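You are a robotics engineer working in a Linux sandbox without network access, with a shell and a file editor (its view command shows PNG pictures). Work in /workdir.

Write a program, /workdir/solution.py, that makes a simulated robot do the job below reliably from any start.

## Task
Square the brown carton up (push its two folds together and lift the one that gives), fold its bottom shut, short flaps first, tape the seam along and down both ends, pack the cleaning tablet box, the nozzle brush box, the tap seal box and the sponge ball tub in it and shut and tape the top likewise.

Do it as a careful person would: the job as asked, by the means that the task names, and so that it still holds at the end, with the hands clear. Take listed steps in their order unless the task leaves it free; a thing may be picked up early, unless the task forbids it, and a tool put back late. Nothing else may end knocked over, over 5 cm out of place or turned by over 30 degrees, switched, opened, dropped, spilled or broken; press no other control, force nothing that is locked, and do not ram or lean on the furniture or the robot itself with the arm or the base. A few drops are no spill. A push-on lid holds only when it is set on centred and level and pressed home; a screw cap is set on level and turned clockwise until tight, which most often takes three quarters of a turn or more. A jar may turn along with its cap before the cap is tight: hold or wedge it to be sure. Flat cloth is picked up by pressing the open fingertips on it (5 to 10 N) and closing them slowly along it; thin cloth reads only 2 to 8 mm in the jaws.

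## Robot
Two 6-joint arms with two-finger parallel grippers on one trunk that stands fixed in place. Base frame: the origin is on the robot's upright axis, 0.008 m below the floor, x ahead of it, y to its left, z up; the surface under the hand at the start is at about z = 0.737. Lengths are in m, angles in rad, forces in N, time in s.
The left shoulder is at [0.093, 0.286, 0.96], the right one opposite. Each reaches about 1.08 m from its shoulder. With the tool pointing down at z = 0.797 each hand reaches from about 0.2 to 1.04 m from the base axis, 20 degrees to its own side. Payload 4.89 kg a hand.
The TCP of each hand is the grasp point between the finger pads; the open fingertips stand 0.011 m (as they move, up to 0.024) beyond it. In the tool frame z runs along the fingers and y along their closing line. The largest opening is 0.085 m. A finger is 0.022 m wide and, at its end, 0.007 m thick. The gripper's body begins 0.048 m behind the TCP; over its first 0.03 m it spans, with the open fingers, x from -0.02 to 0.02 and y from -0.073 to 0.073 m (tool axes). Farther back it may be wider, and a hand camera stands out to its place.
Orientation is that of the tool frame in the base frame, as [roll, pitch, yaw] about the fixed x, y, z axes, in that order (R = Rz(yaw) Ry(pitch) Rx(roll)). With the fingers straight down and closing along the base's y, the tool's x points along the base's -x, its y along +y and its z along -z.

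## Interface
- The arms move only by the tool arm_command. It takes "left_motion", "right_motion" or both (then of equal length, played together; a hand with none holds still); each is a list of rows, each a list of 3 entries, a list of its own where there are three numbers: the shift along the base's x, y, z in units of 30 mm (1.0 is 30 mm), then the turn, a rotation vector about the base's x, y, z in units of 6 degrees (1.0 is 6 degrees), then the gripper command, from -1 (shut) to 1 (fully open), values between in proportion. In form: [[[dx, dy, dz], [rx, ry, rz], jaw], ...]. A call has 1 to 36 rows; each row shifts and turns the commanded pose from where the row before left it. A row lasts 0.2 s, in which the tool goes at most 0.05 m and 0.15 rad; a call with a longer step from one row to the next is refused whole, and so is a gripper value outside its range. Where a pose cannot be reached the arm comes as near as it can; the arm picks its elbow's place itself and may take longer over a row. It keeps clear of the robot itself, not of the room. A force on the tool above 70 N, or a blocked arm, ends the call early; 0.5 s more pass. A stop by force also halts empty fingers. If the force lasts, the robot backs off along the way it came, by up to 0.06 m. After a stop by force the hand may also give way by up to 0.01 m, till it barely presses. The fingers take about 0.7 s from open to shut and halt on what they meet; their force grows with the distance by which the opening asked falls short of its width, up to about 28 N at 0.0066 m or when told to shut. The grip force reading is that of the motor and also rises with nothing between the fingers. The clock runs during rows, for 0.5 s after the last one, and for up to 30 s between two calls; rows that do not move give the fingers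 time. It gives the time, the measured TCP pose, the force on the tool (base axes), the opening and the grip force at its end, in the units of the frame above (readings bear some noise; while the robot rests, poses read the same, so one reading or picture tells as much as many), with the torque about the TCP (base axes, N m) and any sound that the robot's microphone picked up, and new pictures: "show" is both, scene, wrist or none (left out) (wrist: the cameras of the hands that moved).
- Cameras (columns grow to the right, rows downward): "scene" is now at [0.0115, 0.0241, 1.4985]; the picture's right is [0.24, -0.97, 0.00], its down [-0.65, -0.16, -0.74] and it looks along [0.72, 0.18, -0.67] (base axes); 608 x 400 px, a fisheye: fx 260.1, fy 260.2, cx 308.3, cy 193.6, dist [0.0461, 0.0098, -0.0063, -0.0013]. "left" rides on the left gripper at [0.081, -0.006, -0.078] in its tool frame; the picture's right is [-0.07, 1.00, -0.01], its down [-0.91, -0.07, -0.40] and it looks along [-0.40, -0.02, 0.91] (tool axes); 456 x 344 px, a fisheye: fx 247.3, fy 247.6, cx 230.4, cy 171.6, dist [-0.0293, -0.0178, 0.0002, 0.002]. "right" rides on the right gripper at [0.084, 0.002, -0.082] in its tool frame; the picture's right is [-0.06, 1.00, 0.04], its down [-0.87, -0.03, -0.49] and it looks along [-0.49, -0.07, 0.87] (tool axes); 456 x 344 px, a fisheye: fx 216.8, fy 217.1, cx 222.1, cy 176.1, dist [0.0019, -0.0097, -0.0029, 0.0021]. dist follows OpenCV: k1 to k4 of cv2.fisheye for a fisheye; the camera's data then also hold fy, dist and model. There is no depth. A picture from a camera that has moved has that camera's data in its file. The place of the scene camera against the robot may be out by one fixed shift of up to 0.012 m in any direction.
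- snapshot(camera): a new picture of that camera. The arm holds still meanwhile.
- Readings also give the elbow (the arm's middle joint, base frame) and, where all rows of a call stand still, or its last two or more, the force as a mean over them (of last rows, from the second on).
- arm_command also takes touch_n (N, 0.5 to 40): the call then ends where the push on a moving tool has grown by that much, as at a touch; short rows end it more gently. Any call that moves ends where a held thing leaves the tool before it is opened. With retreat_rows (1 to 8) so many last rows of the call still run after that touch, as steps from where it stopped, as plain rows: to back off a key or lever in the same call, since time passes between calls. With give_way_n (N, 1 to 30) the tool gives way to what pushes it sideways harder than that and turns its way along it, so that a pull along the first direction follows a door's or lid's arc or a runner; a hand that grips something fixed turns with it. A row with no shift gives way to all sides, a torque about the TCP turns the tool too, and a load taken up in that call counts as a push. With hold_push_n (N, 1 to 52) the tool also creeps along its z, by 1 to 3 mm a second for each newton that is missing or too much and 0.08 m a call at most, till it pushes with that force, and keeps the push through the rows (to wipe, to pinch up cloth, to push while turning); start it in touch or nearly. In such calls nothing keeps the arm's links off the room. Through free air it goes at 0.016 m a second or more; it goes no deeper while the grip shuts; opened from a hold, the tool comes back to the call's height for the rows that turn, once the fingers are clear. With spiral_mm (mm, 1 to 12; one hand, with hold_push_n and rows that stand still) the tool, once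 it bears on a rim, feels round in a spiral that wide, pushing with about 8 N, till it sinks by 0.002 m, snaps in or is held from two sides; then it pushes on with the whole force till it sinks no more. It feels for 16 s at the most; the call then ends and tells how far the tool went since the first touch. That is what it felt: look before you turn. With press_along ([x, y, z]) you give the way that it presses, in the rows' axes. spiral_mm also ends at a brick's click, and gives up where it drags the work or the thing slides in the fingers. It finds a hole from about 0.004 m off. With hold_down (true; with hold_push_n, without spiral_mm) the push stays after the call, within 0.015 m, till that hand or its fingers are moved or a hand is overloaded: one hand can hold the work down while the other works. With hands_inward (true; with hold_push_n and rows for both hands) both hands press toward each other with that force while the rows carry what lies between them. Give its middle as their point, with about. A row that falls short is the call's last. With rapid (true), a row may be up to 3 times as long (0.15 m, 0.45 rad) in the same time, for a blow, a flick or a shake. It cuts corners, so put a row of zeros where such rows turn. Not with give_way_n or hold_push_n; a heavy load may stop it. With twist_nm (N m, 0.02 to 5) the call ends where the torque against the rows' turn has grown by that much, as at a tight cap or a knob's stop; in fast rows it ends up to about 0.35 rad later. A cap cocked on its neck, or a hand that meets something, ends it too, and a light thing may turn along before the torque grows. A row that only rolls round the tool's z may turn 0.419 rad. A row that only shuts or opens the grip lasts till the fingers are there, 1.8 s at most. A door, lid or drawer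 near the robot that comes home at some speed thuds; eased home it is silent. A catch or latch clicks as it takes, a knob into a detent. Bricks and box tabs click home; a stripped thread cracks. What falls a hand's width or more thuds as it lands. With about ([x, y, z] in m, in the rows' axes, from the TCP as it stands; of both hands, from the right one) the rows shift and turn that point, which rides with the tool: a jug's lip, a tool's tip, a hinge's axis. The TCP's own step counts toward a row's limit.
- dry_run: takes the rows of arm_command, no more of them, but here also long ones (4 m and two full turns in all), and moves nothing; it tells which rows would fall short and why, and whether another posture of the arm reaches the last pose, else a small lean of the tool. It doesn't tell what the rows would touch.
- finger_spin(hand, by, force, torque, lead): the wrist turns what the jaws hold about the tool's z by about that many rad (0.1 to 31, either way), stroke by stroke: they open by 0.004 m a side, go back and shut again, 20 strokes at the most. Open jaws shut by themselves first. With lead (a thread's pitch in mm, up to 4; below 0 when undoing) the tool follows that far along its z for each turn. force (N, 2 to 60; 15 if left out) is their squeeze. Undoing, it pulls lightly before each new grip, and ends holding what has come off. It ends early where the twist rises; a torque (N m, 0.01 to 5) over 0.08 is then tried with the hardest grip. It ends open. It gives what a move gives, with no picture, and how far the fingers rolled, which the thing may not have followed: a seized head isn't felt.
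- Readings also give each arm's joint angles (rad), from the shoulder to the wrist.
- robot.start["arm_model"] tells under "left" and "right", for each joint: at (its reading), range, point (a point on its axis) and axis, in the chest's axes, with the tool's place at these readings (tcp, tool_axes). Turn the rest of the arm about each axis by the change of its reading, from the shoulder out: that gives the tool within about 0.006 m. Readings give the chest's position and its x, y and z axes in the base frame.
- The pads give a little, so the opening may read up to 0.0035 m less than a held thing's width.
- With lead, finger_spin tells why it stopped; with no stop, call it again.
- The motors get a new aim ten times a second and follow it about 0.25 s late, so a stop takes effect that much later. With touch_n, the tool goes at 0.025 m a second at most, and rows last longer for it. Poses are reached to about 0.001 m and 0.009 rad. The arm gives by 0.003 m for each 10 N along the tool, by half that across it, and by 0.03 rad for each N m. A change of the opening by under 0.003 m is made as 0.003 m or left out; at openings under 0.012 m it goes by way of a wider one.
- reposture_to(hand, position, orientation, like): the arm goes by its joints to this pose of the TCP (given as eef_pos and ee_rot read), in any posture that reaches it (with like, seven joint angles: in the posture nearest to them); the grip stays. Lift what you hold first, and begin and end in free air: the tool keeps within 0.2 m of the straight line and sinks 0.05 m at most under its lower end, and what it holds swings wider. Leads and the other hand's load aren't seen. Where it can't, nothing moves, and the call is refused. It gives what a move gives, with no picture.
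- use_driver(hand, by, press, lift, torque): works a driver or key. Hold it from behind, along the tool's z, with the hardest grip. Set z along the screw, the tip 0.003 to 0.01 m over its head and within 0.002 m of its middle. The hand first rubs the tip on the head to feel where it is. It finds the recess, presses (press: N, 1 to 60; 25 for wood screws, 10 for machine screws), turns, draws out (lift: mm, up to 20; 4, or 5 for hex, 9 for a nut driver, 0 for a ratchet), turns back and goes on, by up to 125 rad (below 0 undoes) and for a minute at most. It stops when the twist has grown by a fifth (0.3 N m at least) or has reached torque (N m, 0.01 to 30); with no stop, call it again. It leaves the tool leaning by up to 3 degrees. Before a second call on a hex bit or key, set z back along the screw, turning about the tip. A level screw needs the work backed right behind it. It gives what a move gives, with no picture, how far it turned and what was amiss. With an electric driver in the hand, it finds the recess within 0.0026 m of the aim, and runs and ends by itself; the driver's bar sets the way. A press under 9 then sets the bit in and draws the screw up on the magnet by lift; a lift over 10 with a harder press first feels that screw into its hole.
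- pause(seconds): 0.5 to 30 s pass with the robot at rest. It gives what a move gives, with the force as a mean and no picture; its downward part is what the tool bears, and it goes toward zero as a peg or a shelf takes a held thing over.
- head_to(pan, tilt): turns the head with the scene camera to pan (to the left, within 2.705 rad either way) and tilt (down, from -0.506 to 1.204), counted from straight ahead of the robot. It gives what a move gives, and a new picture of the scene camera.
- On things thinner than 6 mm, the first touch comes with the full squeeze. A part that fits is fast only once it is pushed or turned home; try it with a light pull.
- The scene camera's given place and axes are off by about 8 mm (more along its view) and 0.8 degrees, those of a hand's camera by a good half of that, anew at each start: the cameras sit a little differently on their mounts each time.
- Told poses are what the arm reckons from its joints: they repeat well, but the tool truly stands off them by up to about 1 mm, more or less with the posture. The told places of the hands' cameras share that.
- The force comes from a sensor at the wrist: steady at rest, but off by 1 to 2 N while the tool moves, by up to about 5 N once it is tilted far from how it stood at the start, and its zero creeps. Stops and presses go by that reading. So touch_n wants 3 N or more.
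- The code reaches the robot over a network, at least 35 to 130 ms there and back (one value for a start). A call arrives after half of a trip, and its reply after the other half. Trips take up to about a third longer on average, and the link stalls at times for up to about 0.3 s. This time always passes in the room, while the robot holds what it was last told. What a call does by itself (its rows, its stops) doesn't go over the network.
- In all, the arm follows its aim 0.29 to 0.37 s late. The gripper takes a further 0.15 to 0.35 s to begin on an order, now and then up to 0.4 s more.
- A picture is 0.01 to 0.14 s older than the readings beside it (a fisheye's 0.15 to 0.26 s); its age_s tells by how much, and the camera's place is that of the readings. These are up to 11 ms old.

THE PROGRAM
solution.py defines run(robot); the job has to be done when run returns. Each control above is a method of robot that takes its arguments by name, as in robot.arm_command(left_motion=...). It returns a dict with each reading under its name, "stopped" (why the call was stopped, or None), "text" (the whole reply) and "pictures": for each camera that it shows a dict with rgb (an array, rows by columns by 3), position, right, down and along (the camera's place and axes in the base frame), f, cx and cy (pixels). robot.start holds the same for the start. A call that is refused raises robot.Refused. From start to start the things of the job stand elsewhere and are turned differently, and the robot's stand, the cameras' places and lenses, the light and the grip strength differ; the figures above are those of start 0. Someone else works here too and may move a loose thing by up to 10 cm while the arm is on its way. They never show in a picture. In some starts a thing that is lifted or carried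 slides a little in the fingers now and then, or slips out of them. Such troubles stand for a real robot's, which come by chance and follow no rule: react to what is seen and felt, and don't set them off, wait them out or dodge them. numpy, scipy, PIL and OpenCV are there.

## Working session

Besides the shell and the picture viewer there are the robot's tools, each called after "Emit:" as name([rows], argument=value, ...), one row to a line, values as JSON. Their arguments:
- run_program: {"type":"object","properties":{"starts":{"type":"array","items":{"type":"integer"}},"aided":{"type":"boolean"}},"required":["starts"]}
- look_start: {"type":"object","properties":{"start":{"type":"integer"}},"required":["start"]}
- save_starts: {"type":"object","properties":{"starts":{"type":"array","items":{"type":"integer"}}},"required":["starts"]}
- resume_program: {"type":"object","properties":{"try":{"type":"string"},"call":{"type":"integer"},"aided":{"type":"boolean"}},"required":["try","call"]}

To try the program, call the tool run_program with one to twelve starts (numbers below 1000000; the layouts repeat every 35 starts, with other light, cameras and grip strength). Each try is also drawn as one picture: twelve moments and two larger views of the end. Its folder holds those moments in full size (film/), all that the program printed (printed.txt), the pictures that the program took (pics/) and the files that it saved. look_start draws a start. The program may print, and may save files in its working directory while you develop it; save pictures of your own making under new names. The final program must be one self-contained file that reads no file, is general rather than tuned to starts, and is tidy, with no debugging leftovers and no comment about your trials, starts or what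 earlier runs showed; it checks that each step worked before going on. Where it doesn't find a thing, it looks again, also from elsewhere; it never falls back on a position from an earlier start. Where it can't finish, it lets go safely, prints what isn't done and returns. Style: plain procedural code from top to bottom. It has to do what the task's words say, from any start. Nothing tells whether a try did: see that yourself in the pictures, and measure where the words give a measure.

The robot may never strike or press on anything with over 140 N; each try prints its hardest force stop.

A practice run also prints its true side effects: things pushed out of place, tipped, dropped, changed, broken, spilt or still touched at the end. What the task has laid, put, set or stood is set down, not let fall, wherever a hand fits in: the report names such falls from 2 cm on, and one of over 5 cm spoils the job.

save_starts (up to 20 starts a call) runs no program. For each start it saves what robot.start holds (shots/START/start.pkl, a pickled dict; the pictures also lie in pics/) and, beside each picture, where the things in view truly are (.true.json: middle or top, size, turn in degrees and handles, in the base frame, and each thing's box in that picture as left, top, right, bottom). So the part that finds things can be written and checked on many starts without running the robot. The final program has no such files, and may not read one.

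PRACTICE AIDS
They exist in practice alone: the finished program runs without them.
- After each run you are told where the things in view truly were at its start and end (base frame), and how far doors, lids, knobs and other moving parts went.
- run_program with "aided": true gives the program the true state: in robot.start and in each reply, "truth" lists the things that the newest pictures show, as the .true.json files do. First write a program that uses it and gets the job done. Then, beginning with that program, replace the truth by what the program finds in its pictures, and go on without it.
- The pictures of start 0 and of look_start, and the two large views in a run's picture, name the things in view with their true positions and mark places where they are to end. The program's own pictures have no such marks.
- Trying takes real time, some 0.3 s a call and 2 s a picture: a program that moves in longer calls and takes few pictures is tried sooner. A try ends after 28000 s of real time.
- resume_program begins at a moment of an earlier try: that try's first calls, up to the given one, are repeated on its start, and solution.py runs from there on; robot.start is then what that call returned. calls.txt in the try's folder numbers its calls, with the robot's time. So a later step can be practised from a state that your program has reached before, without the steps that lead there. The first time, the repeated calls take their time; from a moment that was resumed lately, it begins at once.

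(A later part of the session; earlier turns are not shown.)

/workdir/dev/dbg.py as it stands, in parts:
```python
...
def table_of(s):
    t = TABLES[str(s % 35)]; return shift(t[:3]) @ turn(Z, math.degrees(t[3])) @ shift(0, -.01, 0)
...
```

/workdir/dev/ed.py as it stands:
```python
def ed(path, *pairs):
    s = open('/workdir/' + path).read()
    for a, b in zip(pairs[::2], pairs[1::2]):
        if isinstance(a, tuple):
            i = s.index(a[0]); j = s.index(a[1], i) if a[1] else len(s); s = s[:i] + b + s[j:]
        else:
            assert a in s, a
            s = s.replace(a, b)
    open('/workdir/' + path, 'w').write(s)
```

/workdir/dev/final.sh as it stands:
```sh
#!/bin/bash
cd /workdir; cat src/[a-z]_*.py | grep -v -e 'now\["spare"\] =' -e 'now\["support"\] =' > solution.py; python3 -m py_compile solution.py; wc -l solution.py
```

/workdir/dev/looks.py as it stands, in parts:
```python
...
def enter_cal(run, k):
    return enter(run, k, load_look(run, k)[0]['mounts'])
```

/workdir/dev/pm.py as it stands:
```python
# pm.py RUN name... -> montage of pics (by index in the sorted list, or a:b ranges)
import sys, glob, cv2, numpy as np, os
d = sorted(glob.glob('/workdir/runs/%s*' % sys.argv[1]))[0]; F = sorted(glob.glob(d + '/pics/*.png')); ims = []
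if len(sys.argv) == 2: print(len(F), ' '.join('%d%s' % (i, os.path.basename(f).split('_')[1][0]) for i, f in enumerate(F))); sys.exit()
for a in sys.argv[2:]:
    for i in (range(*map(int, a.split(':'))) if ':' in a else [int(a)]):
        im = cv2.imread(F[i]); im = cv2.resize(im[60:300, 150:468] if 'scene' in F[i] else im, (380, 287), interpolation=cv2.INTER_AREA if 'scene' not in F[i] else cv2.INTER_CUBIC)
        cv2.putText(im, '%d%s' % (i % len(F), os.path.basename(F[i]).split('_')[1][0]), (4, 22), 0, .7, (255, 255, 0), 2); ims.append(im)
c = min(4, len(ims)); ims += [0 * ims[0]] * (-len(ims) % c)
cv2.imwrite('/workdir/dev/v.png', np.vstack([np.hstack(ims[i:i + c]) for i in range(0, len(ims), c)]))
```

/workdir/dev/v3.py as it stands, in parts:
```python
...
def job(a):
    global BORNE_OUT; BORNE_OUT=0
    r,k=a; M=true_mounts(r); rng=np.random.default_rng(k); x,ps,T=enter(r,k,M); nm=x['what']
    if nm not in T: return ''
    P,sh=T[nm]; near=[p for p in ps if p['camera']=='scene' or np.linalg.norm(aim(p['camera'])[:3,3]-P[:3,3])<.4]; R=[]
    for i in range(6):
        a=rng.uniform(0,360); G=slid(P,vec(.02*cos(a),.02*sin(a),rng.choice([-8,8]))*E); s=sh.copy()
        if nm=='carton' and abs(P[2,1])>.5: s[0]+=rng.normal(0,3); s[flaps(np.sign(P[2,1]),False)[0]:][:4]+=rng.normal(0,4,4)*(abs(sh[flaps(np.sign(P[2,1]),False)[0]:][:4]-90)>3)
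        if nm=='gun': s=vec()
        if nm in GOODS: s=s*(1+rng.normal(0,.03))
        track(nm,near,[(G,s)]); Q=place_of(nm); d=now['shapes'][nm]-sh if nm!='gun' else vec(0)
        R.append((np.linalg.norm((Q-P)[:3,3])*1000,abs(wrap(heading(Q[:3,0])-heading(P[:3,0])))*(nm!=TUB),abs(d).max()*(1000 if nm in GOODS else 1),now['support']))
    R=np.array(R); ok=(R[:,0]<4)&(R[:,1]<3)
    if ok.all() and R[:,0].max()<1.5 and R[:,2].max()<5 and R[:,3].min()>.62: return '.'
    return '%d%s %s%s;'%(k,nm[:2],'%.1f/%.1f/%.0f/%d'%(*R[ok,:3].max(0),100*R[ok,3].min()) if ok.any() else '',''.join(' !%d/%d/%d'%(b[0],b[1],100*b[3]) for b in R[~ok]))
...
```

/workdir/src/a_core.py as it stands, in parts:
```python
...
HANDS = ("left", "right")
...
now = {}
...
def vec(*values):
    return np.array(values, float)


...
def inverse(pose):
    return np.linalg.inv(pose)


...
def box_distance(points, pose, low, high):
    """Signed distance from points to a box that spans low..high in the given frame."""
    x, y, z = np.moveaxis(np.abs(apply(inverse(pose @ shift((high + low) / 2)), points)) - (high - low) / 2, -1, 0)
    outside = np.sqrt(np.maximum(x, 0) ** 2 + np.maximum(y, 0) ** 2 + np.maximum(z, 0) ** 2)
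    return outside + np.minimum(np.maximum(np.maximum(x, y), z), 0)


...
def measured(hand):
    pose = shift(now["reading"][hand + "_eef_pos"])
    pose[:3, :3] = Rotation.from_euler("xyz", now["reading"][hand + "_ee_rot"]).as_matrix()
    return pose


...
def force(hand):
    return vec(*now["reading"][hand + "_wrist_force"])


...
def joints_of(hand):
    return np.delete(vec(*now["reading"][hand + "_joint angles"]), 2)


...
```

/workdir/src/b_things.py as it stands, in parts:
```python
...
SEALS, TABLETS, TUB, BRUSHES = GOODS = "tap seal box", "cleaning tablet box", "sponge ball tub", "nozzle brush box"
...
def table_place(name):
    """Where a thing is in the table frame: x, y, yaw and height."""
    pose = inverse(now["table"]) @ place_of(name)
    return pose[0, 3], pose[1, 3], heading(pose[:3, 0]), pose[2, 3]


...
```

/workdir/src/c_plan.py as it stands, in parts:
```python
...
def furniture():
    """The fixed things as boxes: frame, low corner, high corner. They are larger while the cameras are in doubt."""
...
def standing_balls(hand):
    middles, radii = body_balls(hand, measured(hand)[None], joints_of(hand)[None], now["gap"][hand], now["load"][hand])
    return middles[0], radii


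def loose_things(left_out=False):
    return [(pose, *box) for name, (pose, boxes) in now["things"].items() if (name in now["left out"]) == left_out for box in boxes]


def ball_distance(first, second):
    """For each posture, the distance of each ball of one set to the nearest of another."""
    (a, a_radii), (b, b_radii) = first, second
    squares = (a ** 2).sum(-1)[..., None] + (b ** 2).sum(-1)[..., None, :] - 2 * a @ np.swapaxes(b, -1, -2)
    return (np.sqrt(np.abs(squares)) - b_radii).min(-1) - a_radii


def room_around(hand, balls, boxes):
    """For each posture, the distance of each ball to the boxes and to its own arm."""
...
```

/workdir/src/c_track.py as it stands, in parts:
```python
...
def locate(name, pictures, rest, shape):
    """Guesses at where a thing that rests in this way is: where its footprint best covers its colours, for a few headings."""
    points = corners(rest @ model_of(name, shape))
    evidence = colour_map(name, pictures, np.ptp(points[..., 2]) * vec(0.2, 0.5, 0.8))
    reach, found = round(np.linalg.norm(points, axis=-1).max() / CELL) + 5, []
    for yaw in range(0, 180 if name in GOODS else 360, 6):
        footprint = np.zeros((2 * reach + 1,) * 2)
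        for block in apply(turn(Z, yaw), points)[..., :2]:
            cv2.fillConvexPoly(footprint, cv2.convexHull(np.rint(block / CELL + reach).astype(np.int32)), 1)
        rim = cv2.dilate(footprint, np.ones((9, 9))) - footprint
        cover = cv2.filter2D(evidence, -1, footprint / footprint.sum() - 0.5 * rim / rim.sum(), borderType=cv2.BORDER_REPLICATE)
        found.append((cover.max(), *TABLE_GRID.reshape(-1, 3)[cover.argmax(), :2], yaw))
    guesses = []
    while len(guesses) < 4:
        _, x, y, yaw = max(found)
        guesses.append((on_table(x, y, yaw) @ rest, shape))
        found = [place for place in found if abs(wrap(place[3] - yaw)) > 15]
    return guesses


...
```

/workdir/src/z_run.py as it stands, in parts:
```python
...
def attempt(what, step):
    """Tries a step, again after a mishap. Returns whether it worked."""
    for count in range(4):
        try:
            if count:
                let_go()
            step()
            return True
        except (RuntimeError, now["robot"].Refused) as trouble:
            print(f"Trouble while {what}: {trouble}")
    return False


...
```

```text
S11@418   plan pack noz -0.006@1/6 side=-1 lean=-8 spin=1 | 1l.reach=-0.006@1
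  L57 noz 0.58 ERR(3 -3 -1|0)
  L60 off-table noz 0.68 ERR(-0 -0 -5|0)
S12@461 S13@499   [548] ['heard: rip, rip, snap, rip']
  tape 0.13 0.13 0.39 rip 12 snap 2
S14@570 S15@599 The carton is packed and taped.

start 210: the program ran to its end; ended at 1496 s after 584 calls; force stops 0; side effects: none; picture: runs/100_start210/film.png
truly, at the start (base frame, m): cleaning tablet box middle [1.011, 0.286, 0.753], turned 15.0 degrees; brown carton inside top [0.724, 0.173, 0.816], turned -110.0 degrees; nozzle brush box middle [0.868, 0.459, 0.75], turned 39.0 degrees; tap seal box middle [0.88, 0.358, 0.75], turned 59.0 degrees; sponge ball tub middle [0.955, 0.416, 0.757], turned 86.0 degrees; brown carton back bottom flap middle [0.631, 0.047, 0.748], turned to 0.0 degrees (shut 90.0, open 0.0); brown carton back wall middle [0.715, 0.017, 0.748], turned to 178.0 degrees (shut 90.0, open 0.0); red tape gun middle [0.659, -0.168, 0.766], turned -2.0 degrees; brown carton front bottom flap middle [0.683, 0.188, 0.739], turned to 0.0 degrees (shut 90.0, open 0.0); brown carton back top flap middle [0.798, -0.014, 0.748], turned to 0.0 degrees (shut 90.0, open 0.0); brown carton left bottom flap middle [0.698, 0.219, 0.746], turned to 0.0 degrees (shut 90.0, open 0.0); brown carton left wall middle [0.778, 0.19, 0.746], turned to 2.0 degrees (shut 90.0, open 0.0); brown carton front top flap middle [0.85, 0.127, 0.739], turned to 0.0 degrees (shut 90.0, open 0.0); brown carton left top flap middle [0.858, 0.161, 0.746], turned to 0.0 degrees (shut 90.0, open 0.0)
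truly, at the end (base frame, m): brown carton middle [0.748, 0.21, 0.79], turned 30.0 degrees; red tape gun middle [0.66, -0.167, 0.766], turned -1.0 degrees; brown carton left wall middle [0.688, 0.087, 0.79], turned to 90.7 degrees (shut 90.0, open 0.0); brown carton back wall middle [0.823, 0.076, 0.79], turned to 89.3 degrees (shut 90.0, open 0.0); brown carton back top flap middle [0.804, 0.109, 0.84], turned to 90.3 degrees (shut 90.0, open 0.0); brown carton back bottom flap middle [0.804, 0.109, 0.739], turned to 90.0 degrees (shut 90.0, open 0.0); brown carton front top flap middle [0.767, 0.177, 0.84], turned to 90.3 degrees (shut 90.0, open 0.0); brown carton right top flap middle [0.849, 0.18, 0.837], turned to 90.0 degrees (shut 90.0, open 0.0)
truly, parts that move: brown carton back bottom flap turns from 90 (shut) to 0 (open) degrees: 0 at the start, -1.8 to 90.3 on the way, 90 at the end; brown carton back wall turns from 90 (shut) to 0 (open) degrees: 178 at the start, 45 to 178 on the way, 89.3 at the end; brown carton front bottom flap turns from 90 (shut) to 0 (open) degrees: 0 at the start, 0 to 90.3 on the way, 90 at the end; brown carton back top flap turns from 90 (shut) to 0 (open) degrees: 0 at the start, -40 to 90.3 on the way, 90.3 at the end; brown carton left bottom flap turns from 90 (shut) to 0 (open) degrees: 0 at the start, 0 to 148 on the way, 89.7 at the end; brown carton left wall turns from 90 (shut) to 0 (open) degrees: 2 at the start, 2 to 135 on the way, 90.7 at the end; brown carton front top flap turns from 90 (shut) to 0 (open) degrees: 0 at the start, -41.9 to 91.7 on the way, 90.3 at the end; brown carton left top flap turns from 90 (shut) to 0 (open) degrees: 0 at the start, 0 to 111.6 on the way, 90 at the end
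S0@1   L3 car 0.49
  L11 lea 0.30
table 0.7375 S1@51 S2@52 S3@67 S4@87 S5@107 S6@152   tape 0.1 0.1 0.41 rip 11 snap 1
S7@230 S8@261 S9@299   plan pack cle 0.001@1/6 side=-1 lean=-8 spin=1 | 1l.joints=0.001@1 3r.joints=0.001@0
S10@320   plan pack cle 0.001@1/6 side=-1 lean=-8 spin=1 | 1l.joints=0.001@1 3r.joints=0.001@0
S11@363   L52 off-table noz 0.47
S12@385 S13@424   [465] ['heard: rip, snap, rip']
  tape 0.08 0.09 0.35 rip 11 snap 2
[487] L64 <lambda>/tape_seam/check_tape Trouble while taping the top: the tape does not lie along the seam and down both ends
  [533] ['heard: rip, rip, snap, rip']
  tape 0.1 0.11 0.36 rip 12 snap 2
S14@554 S15@582 The carton is packed and taped.

start 211: the program ran to its end; ended at 1605 s after 581 calls; force stops 0; side effects: none; picture: runs/100_start211/film.png
truly, at the start (base frame, m): cleaning tablet box middle [0.728, 0.252, 0.749], turned -67.0 degrees; brown carton inside top [0.545, 0.128, 0.81], turned -125.0 degrees; nozzle brush box middle [0.864, 0.159, 0.745], turned -128.0 degrees; tap seal box middle [0.842, 0.269, 0.745], turned 155.0 degrees; sponge ball tub middle [0.777, 0.316, 0.75], turned 3.0 degrees; brown carton back top flap middle [0.57, -0.071, 0.743], turned to 0.0 degrees (shut 90.0, open 0.0); brown carton back wall middle [0.496, -0.02, 0.743], turned to 178.0 degrees (shut 90.0, open 0.0); brown carton front top flap middle [0.655, 0.053, 0.734], turned to 0.0 degrees (shut 90.0, open 0.0); brown carton left top flap middle [0.671, 0.084, 0.74], turned to 0.0 degrees (shut 90.0, open 0.0); brown carton left wall middle [0.602, 0.132, 0.74], turned to 2.0 degrees (shut 90.0, open 0.0); brown carton back bottom flap middle [0.423, 0.03, 0.743], turned to 0.0 degrees (shut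 90.0, open 0.0); brown carton front bottom flap middle [0.508, 0.153, 0.734], turned to 0.0 degrees (shut 90.0, open 0.0); brown carton left bottom flap middle [0.532, 0.18, 0.74], turned to 0.0 degrees (shut 90.0, open 0.0); red tape gun middle [0.412, -0.263, 0.761], turned 18.0 degrees; carton leaflet middle [0.916, -0.302, 0.865], turned -133.0 degrees
truly, at the end (base frame, m): brown carton middle [0.653, -0.032, 0.784], turned -130.0 degrees
truly, parts that move: brown carton back top flap turns from 90 (shut) to 0 (open) degrees: 0 at the start, -40.9 to 91.5 on the way, 90.3 at the end; brown carton back wall turns from 90 (shut) to 0 (open) degrees: 178 at the start, 45 to 178 on the way, 89.3 at the end; brown carton front top flap turns from 90 (shut) to 0 (open) degrees: 0 at the start, -40.9 to 90.3 on the way, 90.3 at the end; brown carton left top flap turns from 90 (shut) to 0 (open) degrees: 0 at the start, 0 to 113.4 on the way, 90 at the end; brown carton left wall turns from 90 (shut) to 0 (open) degrees: 2 at the start, 2 to 135 on the way, 90.7 at the end; brown carton back bottom flap turns from 90 (shut) to 0 (open) degrees: 0 at the start, -1.9 to 90.3 on the way, 90 at the end; brown carton front bottom flap turns from 90 (shut) to 0 (open) degrees: 0 at the start, 0 to 90.3 on the way, 90 at the end; brown carton left bottom flap turns from 90 (shut) to 0 (open) degrees: 0 at the start, 0 to 149.4 on the way, 89.7 at the end
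S0@1   L11 lea 0.39
table 0.7320 S1@48 S2@49 S3@64 S4@114 S5@135 S6@181   tape 0.1 0.12 0.52 rip 11 snap 1
S7@268   L38 car 0.75 moved(9 11 0|1)
S8@317   plan pack tap -0.004@1/6 side=-1 lean=14 spin=-1 | 1l.room=-0.004@1
S9@357   plan pack tap -0.004@1/6 side=-1 lean=14 spin=-1 | 1l.room=-0.004@1
S10@379   plan pack tap -0.004@1/6 side=-1 lean=14 spin=-1 | 1l.room=-0.004@1
S11@422 S12@444 S13@484   [525] ['heard: rip, snap, rip']
  tape 0.1 0.12 0.5 rip 11 snap 2
S14@546 S15@577 The carton is packed and taped.

start 212: the program ran to its end; ended at 1561 s after 574 calls; force stops 0; side effects: none; picture: runs/100_start212/film.png
truly, at the start (base frame, m): cleaning tablet box middle [0.759, 0.341, 0.739], turned -10.0 degrees; brown carton inside top [0.699, 0.149, 0.802], turned -122.0 degrees; nozzle brush box middle [0.892, 0.363, 0.736], turned 138.0 degrees; tap seal box middle [0.861, 0.222, 0.736], turned -34.0 degrees; sponge ball tub middle [0.7, 0.465, 0.742], turned 95.0 degrees; brown carton back bottom flap middle [0.582, 0.045, 0.734], turned to 0.0 degrees (shut 90.0, open 0.0); brown carton back wall middle [0.657, -0.002, 0.734], turned to 178.0 degrees (shut 90.0, open 0.0); red tape gun middle [0.504, -0.163, 0.752], turned -22.0 degrees; brown carton back top flap middle [0.733, -0.049, 0.734], turned to 0.0 degrees (shut 90.0, open 0.0); brown carton left bottom flap middle [0.683, 0.2, 0.732], turned to 0.0 degrees (shut 90.0, open 0.0); brown carton front bottom flap middle [0.661, 0.172, 0.725], turned to 0.0 degrees (shut 90.0, open 0.0); brown carton left wall middle [0.755, 0.155, 0.732], turned to 2.0 degrees (shut 90.0, open 0.0); brown carton front top flap middle [0.812, 0.078, 0.725], turned to 0.0 degrees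 (shut 90.0, open 0.0); brown carton left top flap middle [0.827, 0.11, 0.732], turned to 0.0 degrees (shut 90.0, open 0.0)
truly, at the end (base frame, m): brown carton middle [0.643, 0.208, 0.776], turned 8.0 degrees; brown carton inside top [0.654, 0.132, 0.731], turned 8.0 degrees; red tape gun middle [0.505, -0.161, 0.752], turned -21.0 degrees; brown carton left wall middle [0.544, 0.116, 0.776], turned to 89.2 degrees (shut 90.0, open 0.0); brown carton left top flap middle [0.582, 0.122, 0.823], turned to 90.0 degrees (shut 90.0, open 0.0); brown carton back wall middle [0.667, 0.056, 0.776], turned to 90.8 degrees (shut 90.0, open 0.0); brown carton back top flap middle [0.662, 0.094, 0.826], turned to 90.3 degrees (shut 90.0, open 0.0); brown carton back bottom flap middle [0.662, 0.094, 0.725], turned to 90.0 degrees (shut 90.0, open 0.0); brown carton front top flap middle [0.649, 0.17, 0.826], turned to 90.3 degrees (shut 90.0, open 0.0); brown carton right top flap middle [0.728, 0.142, 0.823], turned to 90.0 degrees (shut 90.0, open 0.0); brown carton right wall middle [0.766, 0.148, 0.776], turned to 89.2 degrees (shut 90.0, open 0.0)
truly, parts that move: brown carton back bottom flap turns from 90 (shut) to 0 (open) degrees: 0 at the start, -2 to 90.4 on the way, 90 at the end; brown carton back wall turns from 90 (shut) to 0 (open) degrees: 178 at the start, 45 to 178 on the way, 90.8 at the end; brown carton back top flap turns from 90 (shut) to 0 (open) degrees: 0 at the start, -42.3 to 90.3 on the way, 90.3 at the end; brown carton left bottom flap turns from 90 (shut) to 0 (open) degrees: 0 at the start, 0 to 149.7 on the way, 89.7 at the end; brown carton front bottom flap turns from 90 (shut) to 0 (open) degrees: 0 at the start, 0 to 90.3 on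 the way, 90 at the end; brown carton left wall turns from 90 (shut) to 0 (open) degrees: 2 at the start, 2 to 135 on the way, 89.2 at the end; brown carton front top flap turns from 90 (shut) to 0 (open) degrees: 0 at the start, -40.3 to 91.4 on the way, 90.3 at the end; brown carton left top flap turns from 90 (shut) to 0 (open) degrees: 0 at the start, 0 to 112.2 on the way, 90 at the end
S0@1   L11 lea 0.38
table 0.7232 S1@55 S2@56 S3@71   plan plan  -0.021@1/20 side=1 twist=-1 camer=1 sway=11 roll=1 about=1 along=0.00 slant=23 | 0l.things=-0.021@1
S4@122 S5@142   L25 car 0.71 moved(-0 12 0|1)
S6@188   tape 0.11 0.13 0.5 rip 11 snap 1
S7@268 S8@301 S9@340   L46 off-table cle 0.58 ERR(3 -1 -4|1)
S10@364   L47 spo 0.64 moved(-1 3 0|36)
[368] L47 pack_next/<genexpr>/pack/take/close_on/arrive/look_again Trouble while packing the goods: the sponge ball tub has moved
S11@394   plan pack noz -0.045@1/6 side=-1 lean=6 spin=1 | 1l.room=-0.045@1
  L52 noz 0.73 moved(2 7 0|13)
S12@438 S13@477   L64 car 0.49
  [509] ['heard: snap, rip, rip']
  [521] ['heard: rip, rip, snap, rip']
  tape 0.11 0.14 0.41 rip 12 snap 3
S14@542 S15@572 The carton is packed and taped.

start 214: the program ran to its end; ended at 1396 s after 574 calls; force stops 0; side effects: none; picture: runs/100_start214/film.png
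truly, at the start (base frame, m): cleaning tablet box middle [0.734, 0.186, 0.738], turned -16.0 degrees; brown carton inside top [0.669, 0.006, 0.801], turned -151.0 degrees; nozzle brush box middle [0.858, 0.084, 0.735], turned -45.0 degrees; tap seal box middle [0.77, 0.263, 0.735], turned 133.0 degrees; sponge ball tub middle [1.011, 0.134, 0.74], turned -12.0 degrees; brown carton back top flap middle [0.602, -0.183, 0.734], turned to 0.0 degrees (shut 90.0, open 0.0); red tape gun middle [0.57, -0.328, 0.752], turned -7.0 degrees; brown carton back wall middle [0.559, -0.105, 0.734], turned to 178.0 degrees (shut 90.0, open 0.0); brown carton front top flap middle [0.733, -0.111, 0.724], turned to 0.0 degrees (shut 90.0, open 0.0); brown carton left top flap middle [0.762, -0.09, 0.731], turned to 0.0 degrees (shut 90.0, open 0.0); brown carton back bottom flap middle [0.517, -0.027, 0.734], turned to 0.0 degrees (shut 90.0, open 0.0); brown carton left wall middle [0.721, -0.016, 0.731], turned to 2.0 degrees (shut 90.0, open 0.0); brown carton right bottom flap middle [0.488, -0.047, 0.727], turned to -0.0 degrees (shut 90.0, open 0.0); brown carton front bottom flap middle [0.648, 0.045, 0.724], turned to 0.0 degrees (shut 90.0, open 0.0); brown carton left bottom flap middle [0.681, 0.059, 0.731], turned to 0.0 degrees (shut 90.0, open 0.0); carton leaflet middle [1.016, -0.22, 0.855], turned -118.0 degrees
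truly, at the end (base frame, m): brown carton middle [0.743, -0.062, 0.775], turned -145.0 degrees
truly, parts that move: brown carton back top flap turns from 90 (shut) to 0 (open) degrees: 0 at the start, -40.8 to 91.8 on the way, 90.3 at the end; brown carton back wall turns from 90 (shut) to 0 (open) degrees: 178 at the start, 45 to 178 on the way, 90.5 at the end; brown carton front top flap turns from 90 (shut) to 0 (open) degrees: 0 at the start, -42.1 to 90.3 on the way, 90.3 at the end; brown carton left top flap turns from 90 (shut) to 0 (open) degrees: 0 at the start, 0 to 116.6 on the way, 90 at the end; brown carton back bottom flap turns from 90 (shut) to 0 (open) degrees: 0 at the start, -2 to 90.3 on the way, 90 at the end; brown carton left wall turns from 90 (shut) to 0 (open) degrees: 2 at the start, 2 to 135 on the way, 89.5 at the end; brown carton right bottom flap turns from 90 (shut) to 0 (open) degrees: -0 at the start, -0 to 147.9 on the way, 89.7 at the end; brown carton front bottom flap turns from 90 (shut) to 0 (open) degrees: 0 at the start, 0 to 90.3 on the way, 90 at the end
S0@1   L11 lea 0.39
table 0.7229 S1@52 S2@53 S3@68   plan plan  -0.016@11/20 side=1 twist=1 camer=-1 sway=0.00 roll=1 about=1 along=-0.02 slant=-7 | 0l.reach=-0.016@11
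S4@123 S5@143 S6@186   tape 0.16 0.2 0.3 rip 11 snap 1
S7@261 S8@293 S9@330 S10@354   plan pack spo -0.004@1/6 side=-1 lean=14 spin=110 | 1l.room=-0.004@1 1l.reach=-0.004@1
[366] L47 pack_next/<genexpr>/pack/carry/travel/play/play Trouble while packing the goods: a move was cut short: stopped in row 3 (left hand): the held thing left the tool; the commanded pose is now the measured one
  plan pack spo -0.004@1/6 side=-1 lean=14 spin=110 | 1l.room=-0.004@1 1l.reach=-0.004@1
S11@396   plan pack spo -0.005@1/6 side=-1 lean=14 spin=110 | 1l.room=-0.004@1 1l.reach=-0.005@1
S12@439   [463] model: ['arms 0.011'] fold_long_over_goods 1610
S13@477   [519] ['heard: rip, rip, snap, rip']
  tape 0.13 0.15 0.4 rip 12 snap 2
S14@541 S15@570 The carton is packed and taped.

start 215: the program ran to its end; ended at 1466 s after 582 calls; force stops 0; side effects: none; picture: runs/100_start215/film.png
truly, at the start (base frame, m): cleaning tablet box middle [0.466, 0.623, 0.754], turned 176.0 degrees; brown carton inside top [0.588, 0.356, 0.816], turned -111.0 degrees; nozzle brush box middle [0.734, 0.552, 0.751], turned -166.0 degrees; tap seal box middle [0.6, 0.556, 0.751], turned -105.0 degrees; sponge ball tub middle [0.718, 0.636, 0.755], turned -29.0 degrees; red tape gun middle [0.501, 0.025, 0.766], turned -57.0 degrees; brown carton left bottom flap middle [0.562, 0.403, 0.746], turned to 0.0 degrees (shut 90.0, open 0.0); brown carton front bottom flap middle [0.546, 0.371, 0.739], turned to 0.0 degrees (shut 90.0, open 0.0); brown carton back bottom flap middle [0.493, 0.231, 0.748], turned to 0.0 degrees (shut 90.0, open 0.0); brown carton back wall middle [0.576, 0.2, 0.748], turned to 178.0 degrees (shut 90.0, open 0.0); brown carton left wall middle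 [0.642, 0.373, 0.746], turned to 2.0 degrees (shut 90.0, open 0.0); brown carton back top flap middle [0.659, 0.168, 0.748], turned to 0.0 degrees (shut 90.0, open 0.0); brown carton left top flap middle [0.721, 0.343, 0.746], turned to 0.0 degrees (shut 90.0, open 0.0)
truly, at the end (base frame, m): brown carton middle [0.54, 0.281, 0.79], turned -168.0 degrees; brown carton back top flap middle [0.515, 0.394, 0.84], turned to 90.3 degrees (shut 90.0, open 0.0); brown carton right top flap middle [0.451, 0.34, 0.836], turned to 90.0 degrees (shut 90.0, open 0.0); brown carton front top flap middle [0.532, 0.318, 0.84], turned to 90.3 degrees (shut 90.0, open 0.0); brown carton left top flap middle [0.595, 0.372, 0.836], turned to 90.0 degrees (shut 90.0, open 0.0)
truly, parts that move: brown carton left bottom flap turns from 90 (shut) to 0 (open) degrees: 0 at the start, 0 to 149.5 on the way, 89.7 at the end; brown carton front bottom flap turns from 90 (shut) to 0 (open) degrees: 0 at the start, 0 to 90.4 on the way, 90 at the end; brown carton back bottom flap turns from 90 (shut) to 0 (open) degrees: 0 at the start, -2.5 to 90.4 on the way, 90.1 at the end; brown carton back wall turns from 90 (shut) to 0 (open) degrees: 178 at the start, 45 to 178 on the way, 90.1 at the end; brown carton left wall turns from 90 (shut) to 0 (open) degrees: 2 at the start, 2 to 135 on the way, 89.9 at the end; brown carton back top flap turns from 90 (shut) to 0 (open) degrees: 0 at the start, -42.1 to 91.7 on the way, 90.3 at the end; brown carton left top flap turns from 90 (shut) to 0 (open) degrees: 0 at the start, 0 to 112.5 on the way, 90 at the end; brown carton front top flap turns from 90 (shut) to 0 (open) degrees: 0 at the start, -41.3 to 90.3 on the way, 90.3 at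 the end
S0@1   L11 lea 0.25
table 0.7371 S1@54 S2@55 S3@70   plan plan  0.007@11/20 side=1 twist=-1 camer=1 sway=11 roll=1 about=1 along=0.01 slant=40 | 0l.room=0.007@11
S4@121 S5@140 S6@185   tape 0.24 0.27 0.56 rip 11 snap 1
S7@262 S8@294 S9@332 [341] L44 pack_next/<genexpr>/pack/take/play/play Trouble while packing the goods: a move was cut short: stopped in row 3 (left hand): the held thing left the tool; the commanded pose is now the measured one
  L48 off-table cle 0.64 ERR(2 1 -4|2)
S10@370   plan pack spo 0.007@1/6 side=-1 lean=14 spin=-171 | 1l.room=0.007@1 3r.things=0.010@1
S11@391   plan pack spo 0.007@1/6 side=-1 lean=14 spin=-171 | 1l.room=0.007@1 3r.things=0.010@1
  L52 spo 0.70 moved(1 -2 1|12)
[395] L52 pack_next/<genexpr>/slide_clear/drag/arrive/look_again Trouble while packing the goods: the sponge ball tub has moved
  plan pack spo 0.008@1/6 side=-1 lean=14 spin=177 | 1l.room=0.008@1 3r.things=0.011@1
  L53 spo 0.72 moved(1 1 -0|30)
[404] L53 pack_next/<genexpr>/slide_clear/drag/arrive/look_again Trouble while packing the goods: the sponge ball tub has moved
  plan pack spo 0.008@1/6 side=-1 lean=14 spin=147 | 1l.room=0.008@1 3r.things=0.011@1
  L58 off-table spo 0.75 slid(1 -0 6|1)
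S12@449 S13@487   [529] ['heard: rip, rip, snap, rip']
  tape 0.27 0.28 0.51 rip 12 snap 2
S14@550 S15@578 The carton is packed and taped.

start 216: the program ran to its end; ended at 1557 s after 620 calls; force stops 0; side effects: none; picture: runs/100_start216/film.png
truly, at the start (base frame, m): cleaning tablet box middle [0.899, -0.05, 0.741], turned -60.0 degrees; brown carton inside top [0.709, -0.024, 0.803], turned -164.0 degrees; nozzle brush box middle [0.845, 0.081, 0.738], turned 93.0 degrees; tap seal box middle [0.969, 0.033, 0.738], turned 163.0 degrees; sponge ball tub middle [0.962, 0.149, 0.743], turned -79.0 degrees; red tape gun middle [0.408, -0.291, 0.754], turned -56.0 degrees; brown carton back wall middle [0.578, -0.109, 0.736], turned to 178.0 degrees (shut 90.0, open 0.0); brown carton back top flap middle [0.604, -0.195, 0.736], turned to 0.0 degrees (shut 90.0, open 0.0); brown carton right bottom flap middle [0.521, -0.038, 0.729], turned to -0.0 degrees (shut 90.0, open 0.0); brown carton back bottom flap middle [0.553, -0.024, 0.736], turned to 0.0 degrees (shut 90.0, open 0.0); brown carton left bottom flap middle [0.732, 0.025, 0.733], turned to 0.0 degrees (shut 90.0, open 0.0); brown carton front bottom flap middle [0.697, 0.018, 0.727], turned to 0.0 degrees (shut 90.0, open 0.0); brown carton front top flap middle [0.747, -0.152, 0.727], turned to 0.0 degrees (shut 90.0, open 0.0); brown carton left wall middle [0.756, -0.057, 0.733], turned to 2.0 degrees (shut 90.0, open 0.0)
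truly, at the end (base frame, m): brown carton middle [0.716, -0.149, 0.777], turned -143.0 degrees; red tape gun middle [0.407, -0.29, 0.754], turned -56.0 degrees; brown carton right wall middle [0.579, -0.155, 0.777], turned to 89.3 degrees (shut 90.0, open 0.0); brown carton right bottom flap middle [0.61, -0.132, 0.73], turned to 89.7 degrees (shut 90.0, open 0.0); brown carton back top flap middle [0.645, -0.057, 0.828], turned to 90.3 degrees (shut 90.0, open 0.0); brown carton back wall middle [0.622, -0.027, 0.777], turned to 90.7 degrees (shut 90.0, open 0.0); brown carton front top flap middle [0.693, -0.118, 0.828], turned to 90.3 degrees (shut 90.0, open 0.0); brown carton left top flap middle [0.728, -0.044, 0.824], turned to 90.0 degrees (shut 90.0, open 0.0)
truly, parts that move: brown carton back wall turns from 90 (shut) to 0 (open) degrees: 178 at the start, 45 to 178 on the way, 90.7 at the end; brown carton back top flap turns from 90 (shut) to 0 (open) degrees: 0 at the start, -40.9 to 91.5 on the way, 90.3 at the end; brown carton right bottom flap turns from 90 (shut) to 0 (open) degrees: -0 at the start, -0 to 149.4 on the way, 89.7 at the end; brown carton back bottom flap turns from 90 (shut) to 0 (open) degrees: 0 at the start, -2.1 to 90.4 on the way, 90.1 at the end; brown carton left bottom flap turns from 90 (shut) to 0 (open) degrees: 0 at the start, 0 to 150 on the way, 89.7 at the end; brown carton front bottom flap turns from 90 (shut) to 0 (open) degrees: 0 at the start, 0 to 90.4 on the way, 90 at the end; brown carton front top flap turns from 90 (shut) to 0 (open) degrees: 0 at the start, -42.4 to 90.3 on the way, 90.3 at the end; brown carton left wall turns from 90 (shut) to 0 (open) degrees: 2 at the start, 2 to 135 on the way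, 89.3 at the end
S0@1   L11 lea 0.38
table 0.7239 S1@48 S2@49 S3@63   plan plan  -0.138@11/20 side=1 twist=1 camer=-1 sway=0.00 roll=1 about=1 along=-0.01 slant=5 | 0l.reach=-0.138@11
S4@115 S5@134 S6@179   tape 0.07 0.1 0.54 rip 11 snap 1
S7@255   L38 car 0.78 moved(8 9 0|1)
S8@303   plan pack tap 0.001@1/6 side=-1 lean=14 spin=-1 | 1l.joints=0.001@1 3r.joints=0.001@0
S9@362 S10@384 [407] L51 pack_next/<genexpr>/slide_clear/drag/press Trouble while packing the goods: the right hand feels nothing where it should press
  L52 cle 0.81 moved(69 9 0|2)
[417] L52 pack_next/<genexpr>/slide_clear/drag/arrive/look_again Trouble while packing the goods: the cleaning tablet box has moved
  plan pack cle -0.082@0/6 side=1 lean=6 spin=1 | 3r.reach=-0.082@0
S11@470 S12@493 S13@532   [571] ['heard: rip, rip, snap, rip']
  tape 0.11 0.11 0.54 rip 12 snap 2
S14@591 S15@618 The carton is packed and taped.

start 217: the program ran to its end; ended at 1408 s after 561 calls; force stops 0; side effects: none; picture: runs/100_start217/film.png
truly, at the start (base frame, m): cleaning tablet box middle [0.759, 0.135, 0.74], turned -9.0 degrees; brown carton inside top [0.745, -0.065, 0.802], turned -144.0 degrees; nozzle brush box middle [0.959, 0.034, 0.737], turned -26.0 degrees; tap seal box middle [0.856, 0.078, 0.737], turned 88.0 degrees; sponge ball tub middle [0.845, 0.208, 0.743], turned 69.0 degrees; brown carton back wall middle [0.651, -0.19, 0.735], turned to 178.0 degrees (shut 90.0, open 0.0); brown carton back top flap middle [0.703, -0.262, 0.735], turned to 0.0 degrees (shut 90.0, open 0.0); brown carton back bottom flap middle [0.598, -0.118, 0.735], turned to 0.0 degrees (shut 90.0, open 0.0); brown carton right bottom flap middle [0.572, -0.142, 0.728], turned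 to -0.0 degrees (shut 90.0, open 0.0); red tape gun middle [0.464, -0.308, 0.753], turned -54.0 degrees; brown carton front top flap middle [0.824, -0.173, 0.725], turned to 0.0 degrees (shut 90.0, open 0.0); brown carton left wall middle [0.8, -0.081, 0.732], turned to 2.0 degrees (shut 90.0, open 0.0); carton leaflet middle [0.815, -0.452, 0.856], turned -130.0 degrees; brown carton front bottom flap middle [0.719, -0.03, 0.725], turned to 0.0 degrees (shut 90.0, open 0.0); brown carton left top flap middle [0.85, -0.149, 0.732], turned to 0.0 degrees (shut 90.0, open 0.0); brown carton left bottom flap middle [0.75, -0.012, 0.732], turned to 0.0 degrees (shut 90.0, open 0.0)
truly, at the end (base frame, m): brown carton middle [0.736, -0.118, 0.776], turned -142.0 degrees; red tape gun middle [0.465, -0.307, 0.753], turned -54.0 degrees; brown carton right wall middle [0.6, -0.128, 0.776], turned to 88.6 degrees (shut 90.0, open 0.0); brown carton back top flap middle [0.662, -0.029, 0.827], turned to 90.3 degrees (shut 90.0, open 0.0); brown carton back wall middle [0.639, 0.001, 0.776], turned to 91.4 degrees (shut 90.0, open 0.0); brown carton front top flap middle [0.713, -0.088, 0.827], turned to 90.3 degrees (shut 90.0, open 0.0); brown carton left top flap middle [0.746, -0.013, 0.823], turned to 90.0 degrees (shut 90.0, open 0.0); carton leaflet middle [0.815, -0.452, 0.856], turned -130.0 degrees
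truly, parts that move: brown carton back wall turns from 90 (shut) to 0 (open) degrees: 178 at the start, 45.6 to 178 on the way, 91.4 at the end; brown carton back top flap turns from 90 (shut) to 0 (open) degrees: 0 at the start, -39.3 to 91.1 on the way, 90.3 at the end; brown carton back bottom flap turns from 90 (shut) to 0 (open) degrees: 0 at the start, -2.6 to 90.3 on the way, 90 at the end; brown carton right bottom flap turns from 90 (shut) to 0 (open) degrees: -0 at the start, -0 to 148.2 on the way, 89.7 at the end; brown carton front top flap turns from 90 (shut) to 0 (open) degrees: 0 at the start, -41 to 90.3 on the way, 90.3 at the end; brown carton left wall turns from 90 (shut) to 0 (open) degrees: 2 at the start, 2 to 134.4 on the way, 88.6 at the end; brown carton front bottom flap turns from 90 (shut) to 0 (open) degrees: 0 at the start, 0 to 90.2 on the way, 90 at the end; brown carton left top flap turns from 90 (shut) to 0 (open) degrees: 0 at the start, 0 to 114.8 on the way, 90 at the end
S0@1   L11 lea 0.31
table 0.7238 S1@53 S2@54 S3@69   plan plan  -0.121@11/20 side=1 twist=-1 camer=1 sway=14 roll=1 about=1 along=-0.02 slant=-23 | 0l.reach=-0.121@11
S4@123 S5@142 S6@186   tape 0.1 0.14 0.51 rip 11 snap 1
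S7@251 S8@287 S9@326 S10@350   L45 spo 0.71 moved(-0 -1 0|30)
[357] L45 pack_next/<genexpr>/pack/take/close_on/arrive/look_again Trouble while packing the goods: the sponge ball tub has moved
S11@383   plan pack noz -0.012@1/6 side=-1 lean=-8 spin=1 | 1l.reach=-0.012@1
S12@427 S13@467   [495] ['heard: snap, rip']
  [497] ['heard: snap, rip, rip']
  [508] ['heard: rip, rip, snap, rip']
  tape 0.12 0.2 0.44 rip 13 snap 4
S14@529 S15@559 The carton is packed and taped.

start 218: the program ran to its end; ended at 1569 s after 581 calls; force stops 0; side effects: none; picture: runs/100_start218/film.png
truly, at the start (base frame, m): brown carton middle [0.688, 0.076, 0.736], turned -108.0 degrees; cleaning tablet box middle [0.929, -0.021, 0.751], turned -43.0 degrees; brown carton inside top [0.645, 0.09, 0.813], turned -108.0 degrees; nozzle brush box middle [0.854, 0.246, 0.748], turned -62.0 degrees; tap seal box middle [0.71, 0.243, 0.748], turned 134.0 degrees; sponge ball tub middle [0.77, 0.316, 0.754], turned -124.0 degrees; brown carton back bottom flap middle [0.558, -0.039, 0.745], turned to 0.0 degrees (shut 90.0, open 0.0); red tape gun middle [0.522, -0.249, 0.763], turned -69.0 degrees; brown carton left bottom flap middle [0.618, 0.136, 0.742], turned to 0.0 degrees (shut 90.0, open 0.0); brown carton left wall middle [0.699, 0.11, 0.742], turned to 2.0 degrees (shut 90.0, open 0.0); brown carton back wall middle [0.642, -0.066, 0.745], turned to 178.0 degrees (shut 90.0, open 0.0); brown carton front bottom flap middle [0.603, 0.104, 0.736], turned to 0.0 degrees (shut 90.0, open 0.0); brown carton left top flap middle [0.78, 0.084, 0.742], turned to 0.0 degrees (shut 90.0, open 0.0); brown carton front top flap middle [0.773, 0.049, 0.736],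 turned to 0.0 degrees (shut 90.0, open 0.0); brown carton back top flap middle [0.727, -0.093, 0.745], turned to 0.0 degrees (shut 90.0, open 0.0)
truly, at the end (base frame, m): brown carton middle [0.731, 0.018, 0.787], turned -128.0 degrees; beer mug middle [0.58, -0.803, 0.922], turned 156.0 degrees
truly, parts that move: brown carton back bottom flap turns from 90 (shut) to 0 (open) degrees: 0 at the start, -2.6 to 90.3 on the way, 90 at the end; brown carton left bottom flap turns from 90 (shut) to 0 (open) degrees: 0 at the start, 0 to 146.6 on the way, 89.7 at the end; brown carton left wall turns from 90 (shut) to 0 (open) degrees: 2 at the start, 2 to 134.9 on the way, 90.9 at the end; brown carton back wall turns from 90 (shut) to 0 (open) degrees: 178 at the start, 45.1 to 178 on the way, 89.1 at the end; brown carton front bottom flap turns from 90 (shut) to 0 (open) degrees: 0 at the start, 0 to 90.2 on the way, 90 at the end; brown carton left top flap turns from 90 (shut) to 0 (open) degrees: 0 at the start, 0 to 114.1 on the way, 90 at the end; brown carton front top flap turns from 90 (shut) to 0 (open) degrees: 0 at the start, -42.6 to 90.3 on the way, 90.3 at the end; brown carton back top flap turns from 90 (shut) to 0 (open) degrees: 0 at the start, -40.8 to 91.4 on the way, 90.3 at the end
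S0@1   L11 lea 0.25
table 0.7346 S1@51 S2@52 S3@67   plan plan  -0.015@1/20 side=1 twist=-1 camer=1 sway=30 roll=1 about=1 along=0.01 slant=12 | 0r.room=-0.015@1
  L15 car 0.59 moved(6 -11 0|2)
S4@122 S5@142 S6@187   tape 0.19 0.2 0.34 rip 11 snap 1
S7@267   L38 car 0.74 ERR(5 0 0|2)
S8@303 S9@344   plan pack cle -0.012@1/6 side=-1 lean=-8 spin=1 | 1l.reach=-0.012@1
S10@366   plan pack cle -0.012@1/6 side=-1 lean=-8 spin=1 | 1l.reach=-0.012@1
  L49 cle 0.70 moved(-1 0 -0|180)
[394] L49 pack_next/<genexpr>/pack/take/close_on/arrive/look_again Trouble while packing the goods: the cleaning tablet box has moved
S11@421 S12@443 S13@483   [524] ['heard: rip, snap, rip']
  tape 0.11 0.12 0.34 rip 11 snap 2
S14@545 S15@575 The carton is packed and taped.

start 219: the program ran to its end; ended at 1558 s after 587 calls; force stops 0; side effects: none; picture: runs/100_start219/film.png
truly, at the start (base frame, m): brown carton middle [0.636, 0.016, 0.739], turned -134.0 degrees; cleaning tablet box middle [0.792, 0.214, 0.754], turned -130.0 degrees; brown carton inside top [0.604, 0.047, 0.816], turned -134.0 degrees; nozzle brush box middle [0.845, 0.083, 0.751], turned -58.0 degrees; tap seal box middle [0.925, 0.187, 0.751], turned -139.0 degrees; sponge ball tub middle [0.743, 0.3, 0.756], turned 48.0 degrees; brown carton back top flap middle [0.597, -0.154, 0.748], turned to 0.0 degrees (shut 90.0, open 0.0); brown carton back wall middle [0.532, -0.092, 0.748], turned to 178.0 degrees (shut 90.0, open 0.0); brown carton front top flap middle [0.7, -0.045, 0.739], turned to 0.0 degrees (shut 90.0, open 0.0); brown carton left top flap middle [0.722, -0.017, 0.745], turned to 0.0 degrees (shut 90.0, open 0.0); brown carton back bottom flap middle [0.468,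 -0.031, 0.748], turned to 0.0 degrees (shut 90.0, open 0.0); brown carton right bottom flap middle [0.447, -0.059, 0.742], turned to -0.0 degrees (shut 90.0, open 0.0); red tape gun middle [0.4, -0.286, 0.766], turned 9.0 degrees; brown carton left wall middle [0.66, 0.042, 0.745], turned to 2.0 degrees (shut 90.0, open 0.0); carton leaflet middle [0.889, -0.308, 0.87], turned -135.0 degrees; brown carton front bottom flap middle [0.572, 0.077, 0.739], turned to 0.0 degrees (shut 90.0, open 0.0)
truly, at the end (base frame, m): 
truly, parts that move: brown carton back top flap turns from 90 (shut) to 0 (open) degrees: 0 at the start, -41.1 to 90.8 on the way, 90.3 at the end; brown carton back wall turns from 90 (shut) to 0 (open) degrees: 178 at the start, 45 to 178 on the way, 89.6 at the end; brown carton front top flap turns from 90 (shut) to 0 (open) degrees: 0 at the start, -42.4 to 90.3 on the way, 90.3 at the end; brown carton left top flap turns from 90 (shut) to 0 (open) degrees: 0 at the start, 0 to 112.4 on the way, 90 at the end; brown carton back bottom flap turns from 90 (shut) to 0 (open) degrees: 0 at the start, -2 to 90.3 on the way, 90 at the end; brown carton right bottom flap turns from 90 (shut) to 0 (open) degrees: -0 at the start, -0 to 148.1 on the way, 89.7 at the end; brown carton left wall turns from 90 (shut) to 0 (open) degrees: 2 at the start, 2 to 135 on the way, 90.4 at the end; brown carton front bottom flap turns from 90 (shut) to 0 (open) degrees: 0 at the start, 0 to 90.3 on the way, 90 at the end
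S0@1   L11 lea 0.34
table 0.7371 S1@50 S2@51 S3@66   L15 car 0.69 moved(4 -12 0|5)
  L17 car 0.78 moved(10 -15 -0|1)
S4@120 S5@140 S6@186   tape 0.08 0.15 0.38 rip 11 snap 1
S7@264 S8@299 S9@339 S10@360 [370] L47 pack_next/<genexpr>/pack/take/close_on Trouble while packing the goods: the left hand has missed the sponge ball tub
  L48 spo 0.67 moved(-64 -44 -0|0)
[379] L48 pack_next/<genexpr>/pack/take/close_on/arrive/look_again Trouble while packing the goods: the sponge ball tub has moved
S11@410 S12@434 S13@474 [485] L60 <lambda>/tape_seam/fetch_gun/take/play/play Trouble while taping the top: a move was cut short: stopped in row 3 (left hand): the held thing left the tool; the commanded pose is now the measured one
  L61 gun 0.61 moved(-1 4 0|9)
  [530] ['heard: rip, rip, snap, rip']
  tape 0.12 0.13 0.4 rip 12 snap 2
S14@553 S15@583 The carton is packed and taped.
```

```bash
cd /workdir && export OMP_NUM_THREADS=1 OPENBLAS_NUM_THREADS=1
python3 - <<'E'
exec(open('dev/ed.py').read())
ed('src/c_track.py',
'''    for yaw in range(0, 180 if name in GOODS else 360, 6):
''', '''    ahead = table_place(name)[2] if name in now["things"] else 0
    for yaw in ahead + (vec(0) if name == TUB else np.arange(-90, 90 if name in GOODS else 270, 6)):
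''', 'while len(guesses) < 4:', 'while found and len(guesses) < 4:')
ed('src/z_run.py', 'range(4)', 'range(6)')
E
cat > /tmp/q.py <<'E'
exec(open('/workdir/dev/looks.py').read())
for k in (7, 8):
    x, ps, T = enter_cal('100_start108', k); Tb = table_of(108)
    print(x['by'], 'table err', (inverse(Tb) @ now['table'])[:3, 3], joints_of('right'), joints_of('left'))
    for h in HANDS: P = inverse(Tb) @ measured(h); print(h, P[:3, 3], 'z', P[:3, 2], 'x', P[:3, 0], force(h))
    m, r = standing_balls('right'); print([((d := box_distance(m, *b) - r).min().round(3), d.argmin()) for b in furniture() + loose_things()], (d := ball_distance((m[None], r), standing_balls('left'))).min(), d.argmin(), (d := room_around('right', (m[None], r), furniture()[:1])).min(), d.argmin())
E
python3 /tmp/q.py; sed -n 33,40p runs/100_start108/calls.txt; python3 dev/pm.py 100_start108 9:13
```

```text
take_pictures see see table err [-0.0289  0.0045 -0.0008] [-0.644 -0.374  1.833  1.457  1.567  1.185] [ 0.278  0.691  1.499  2.192  1.573 -2.866]
left [0.1412 0.3566 0.0956] z [ 0.0017  0.003  -1.    ] x [0.8392 0.5437 0.003 ] [-0.2  0.7  0. ]
right [ 0.2423 -0.3112  0.4342] z [-0.0012  0.0049 -1.    ] x [-0.3128  0.9498  0.005 ] [-0.7 -0.6 -0.2]
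[(np.float64(0.284), np.int64(6)), (np.float64(0.044), np.int64(47)), (np.float64(1.02), np.int64(7)), (np.float64(0.085), np.int64(6)), (np.float64(0.069), np.int64(7)), (np.float64(0.092), np.int64(7)), (np.float64(0.407), np.int64(47)), (np.float64(0.44), np.int64(6))] 0.3028317788420581 7 0.15131810277380076 43
take_pictures find_table survey table err [-0.0289  0.0045 -0.0004] [-0.567  0.668  1.391  1.274  1.679 -0.812] [-0.553 -0.375  1.827  1.456  1.574  1.19 ]
left [-0.2952  0.5269  0.4373] z [-0.0009  0.0033 -1.    ] x [ 0.6829 -0.7305 -0.003 ] [ 0.1  0.6 -0.5]
right [ 0.4083 -0.3109  0.1456] z [-0.7032 -0.1149 -0.7017] x [-0.4233 -0.7252  0.543 ] [-3.8  2.   4.3]
[(np.float64(0.286), np.int64(6)), (np.float64(0.044), np.int64(7)), (np.float64(1.024), np.int64(7)), (np.float64(0.085), np.int64(6)), (np.float64(0.2), np.int64(6)), (np.float64(0.414), np.int64(7)), (np.float64(0.332), np.int64(31)), (np.float64(0.442), np.int64(6))] 0.4088881725695357 6 0.09615217195464315 47
33 84.2 s pause
34 85.8 s arm_command
35 93.8 s arm_command
36 102.0 s arm_command
37 103.8 s arm_command
38 104.8 s arm_command
39 106.7 s arm_command
40 107.7 s arm_command
```

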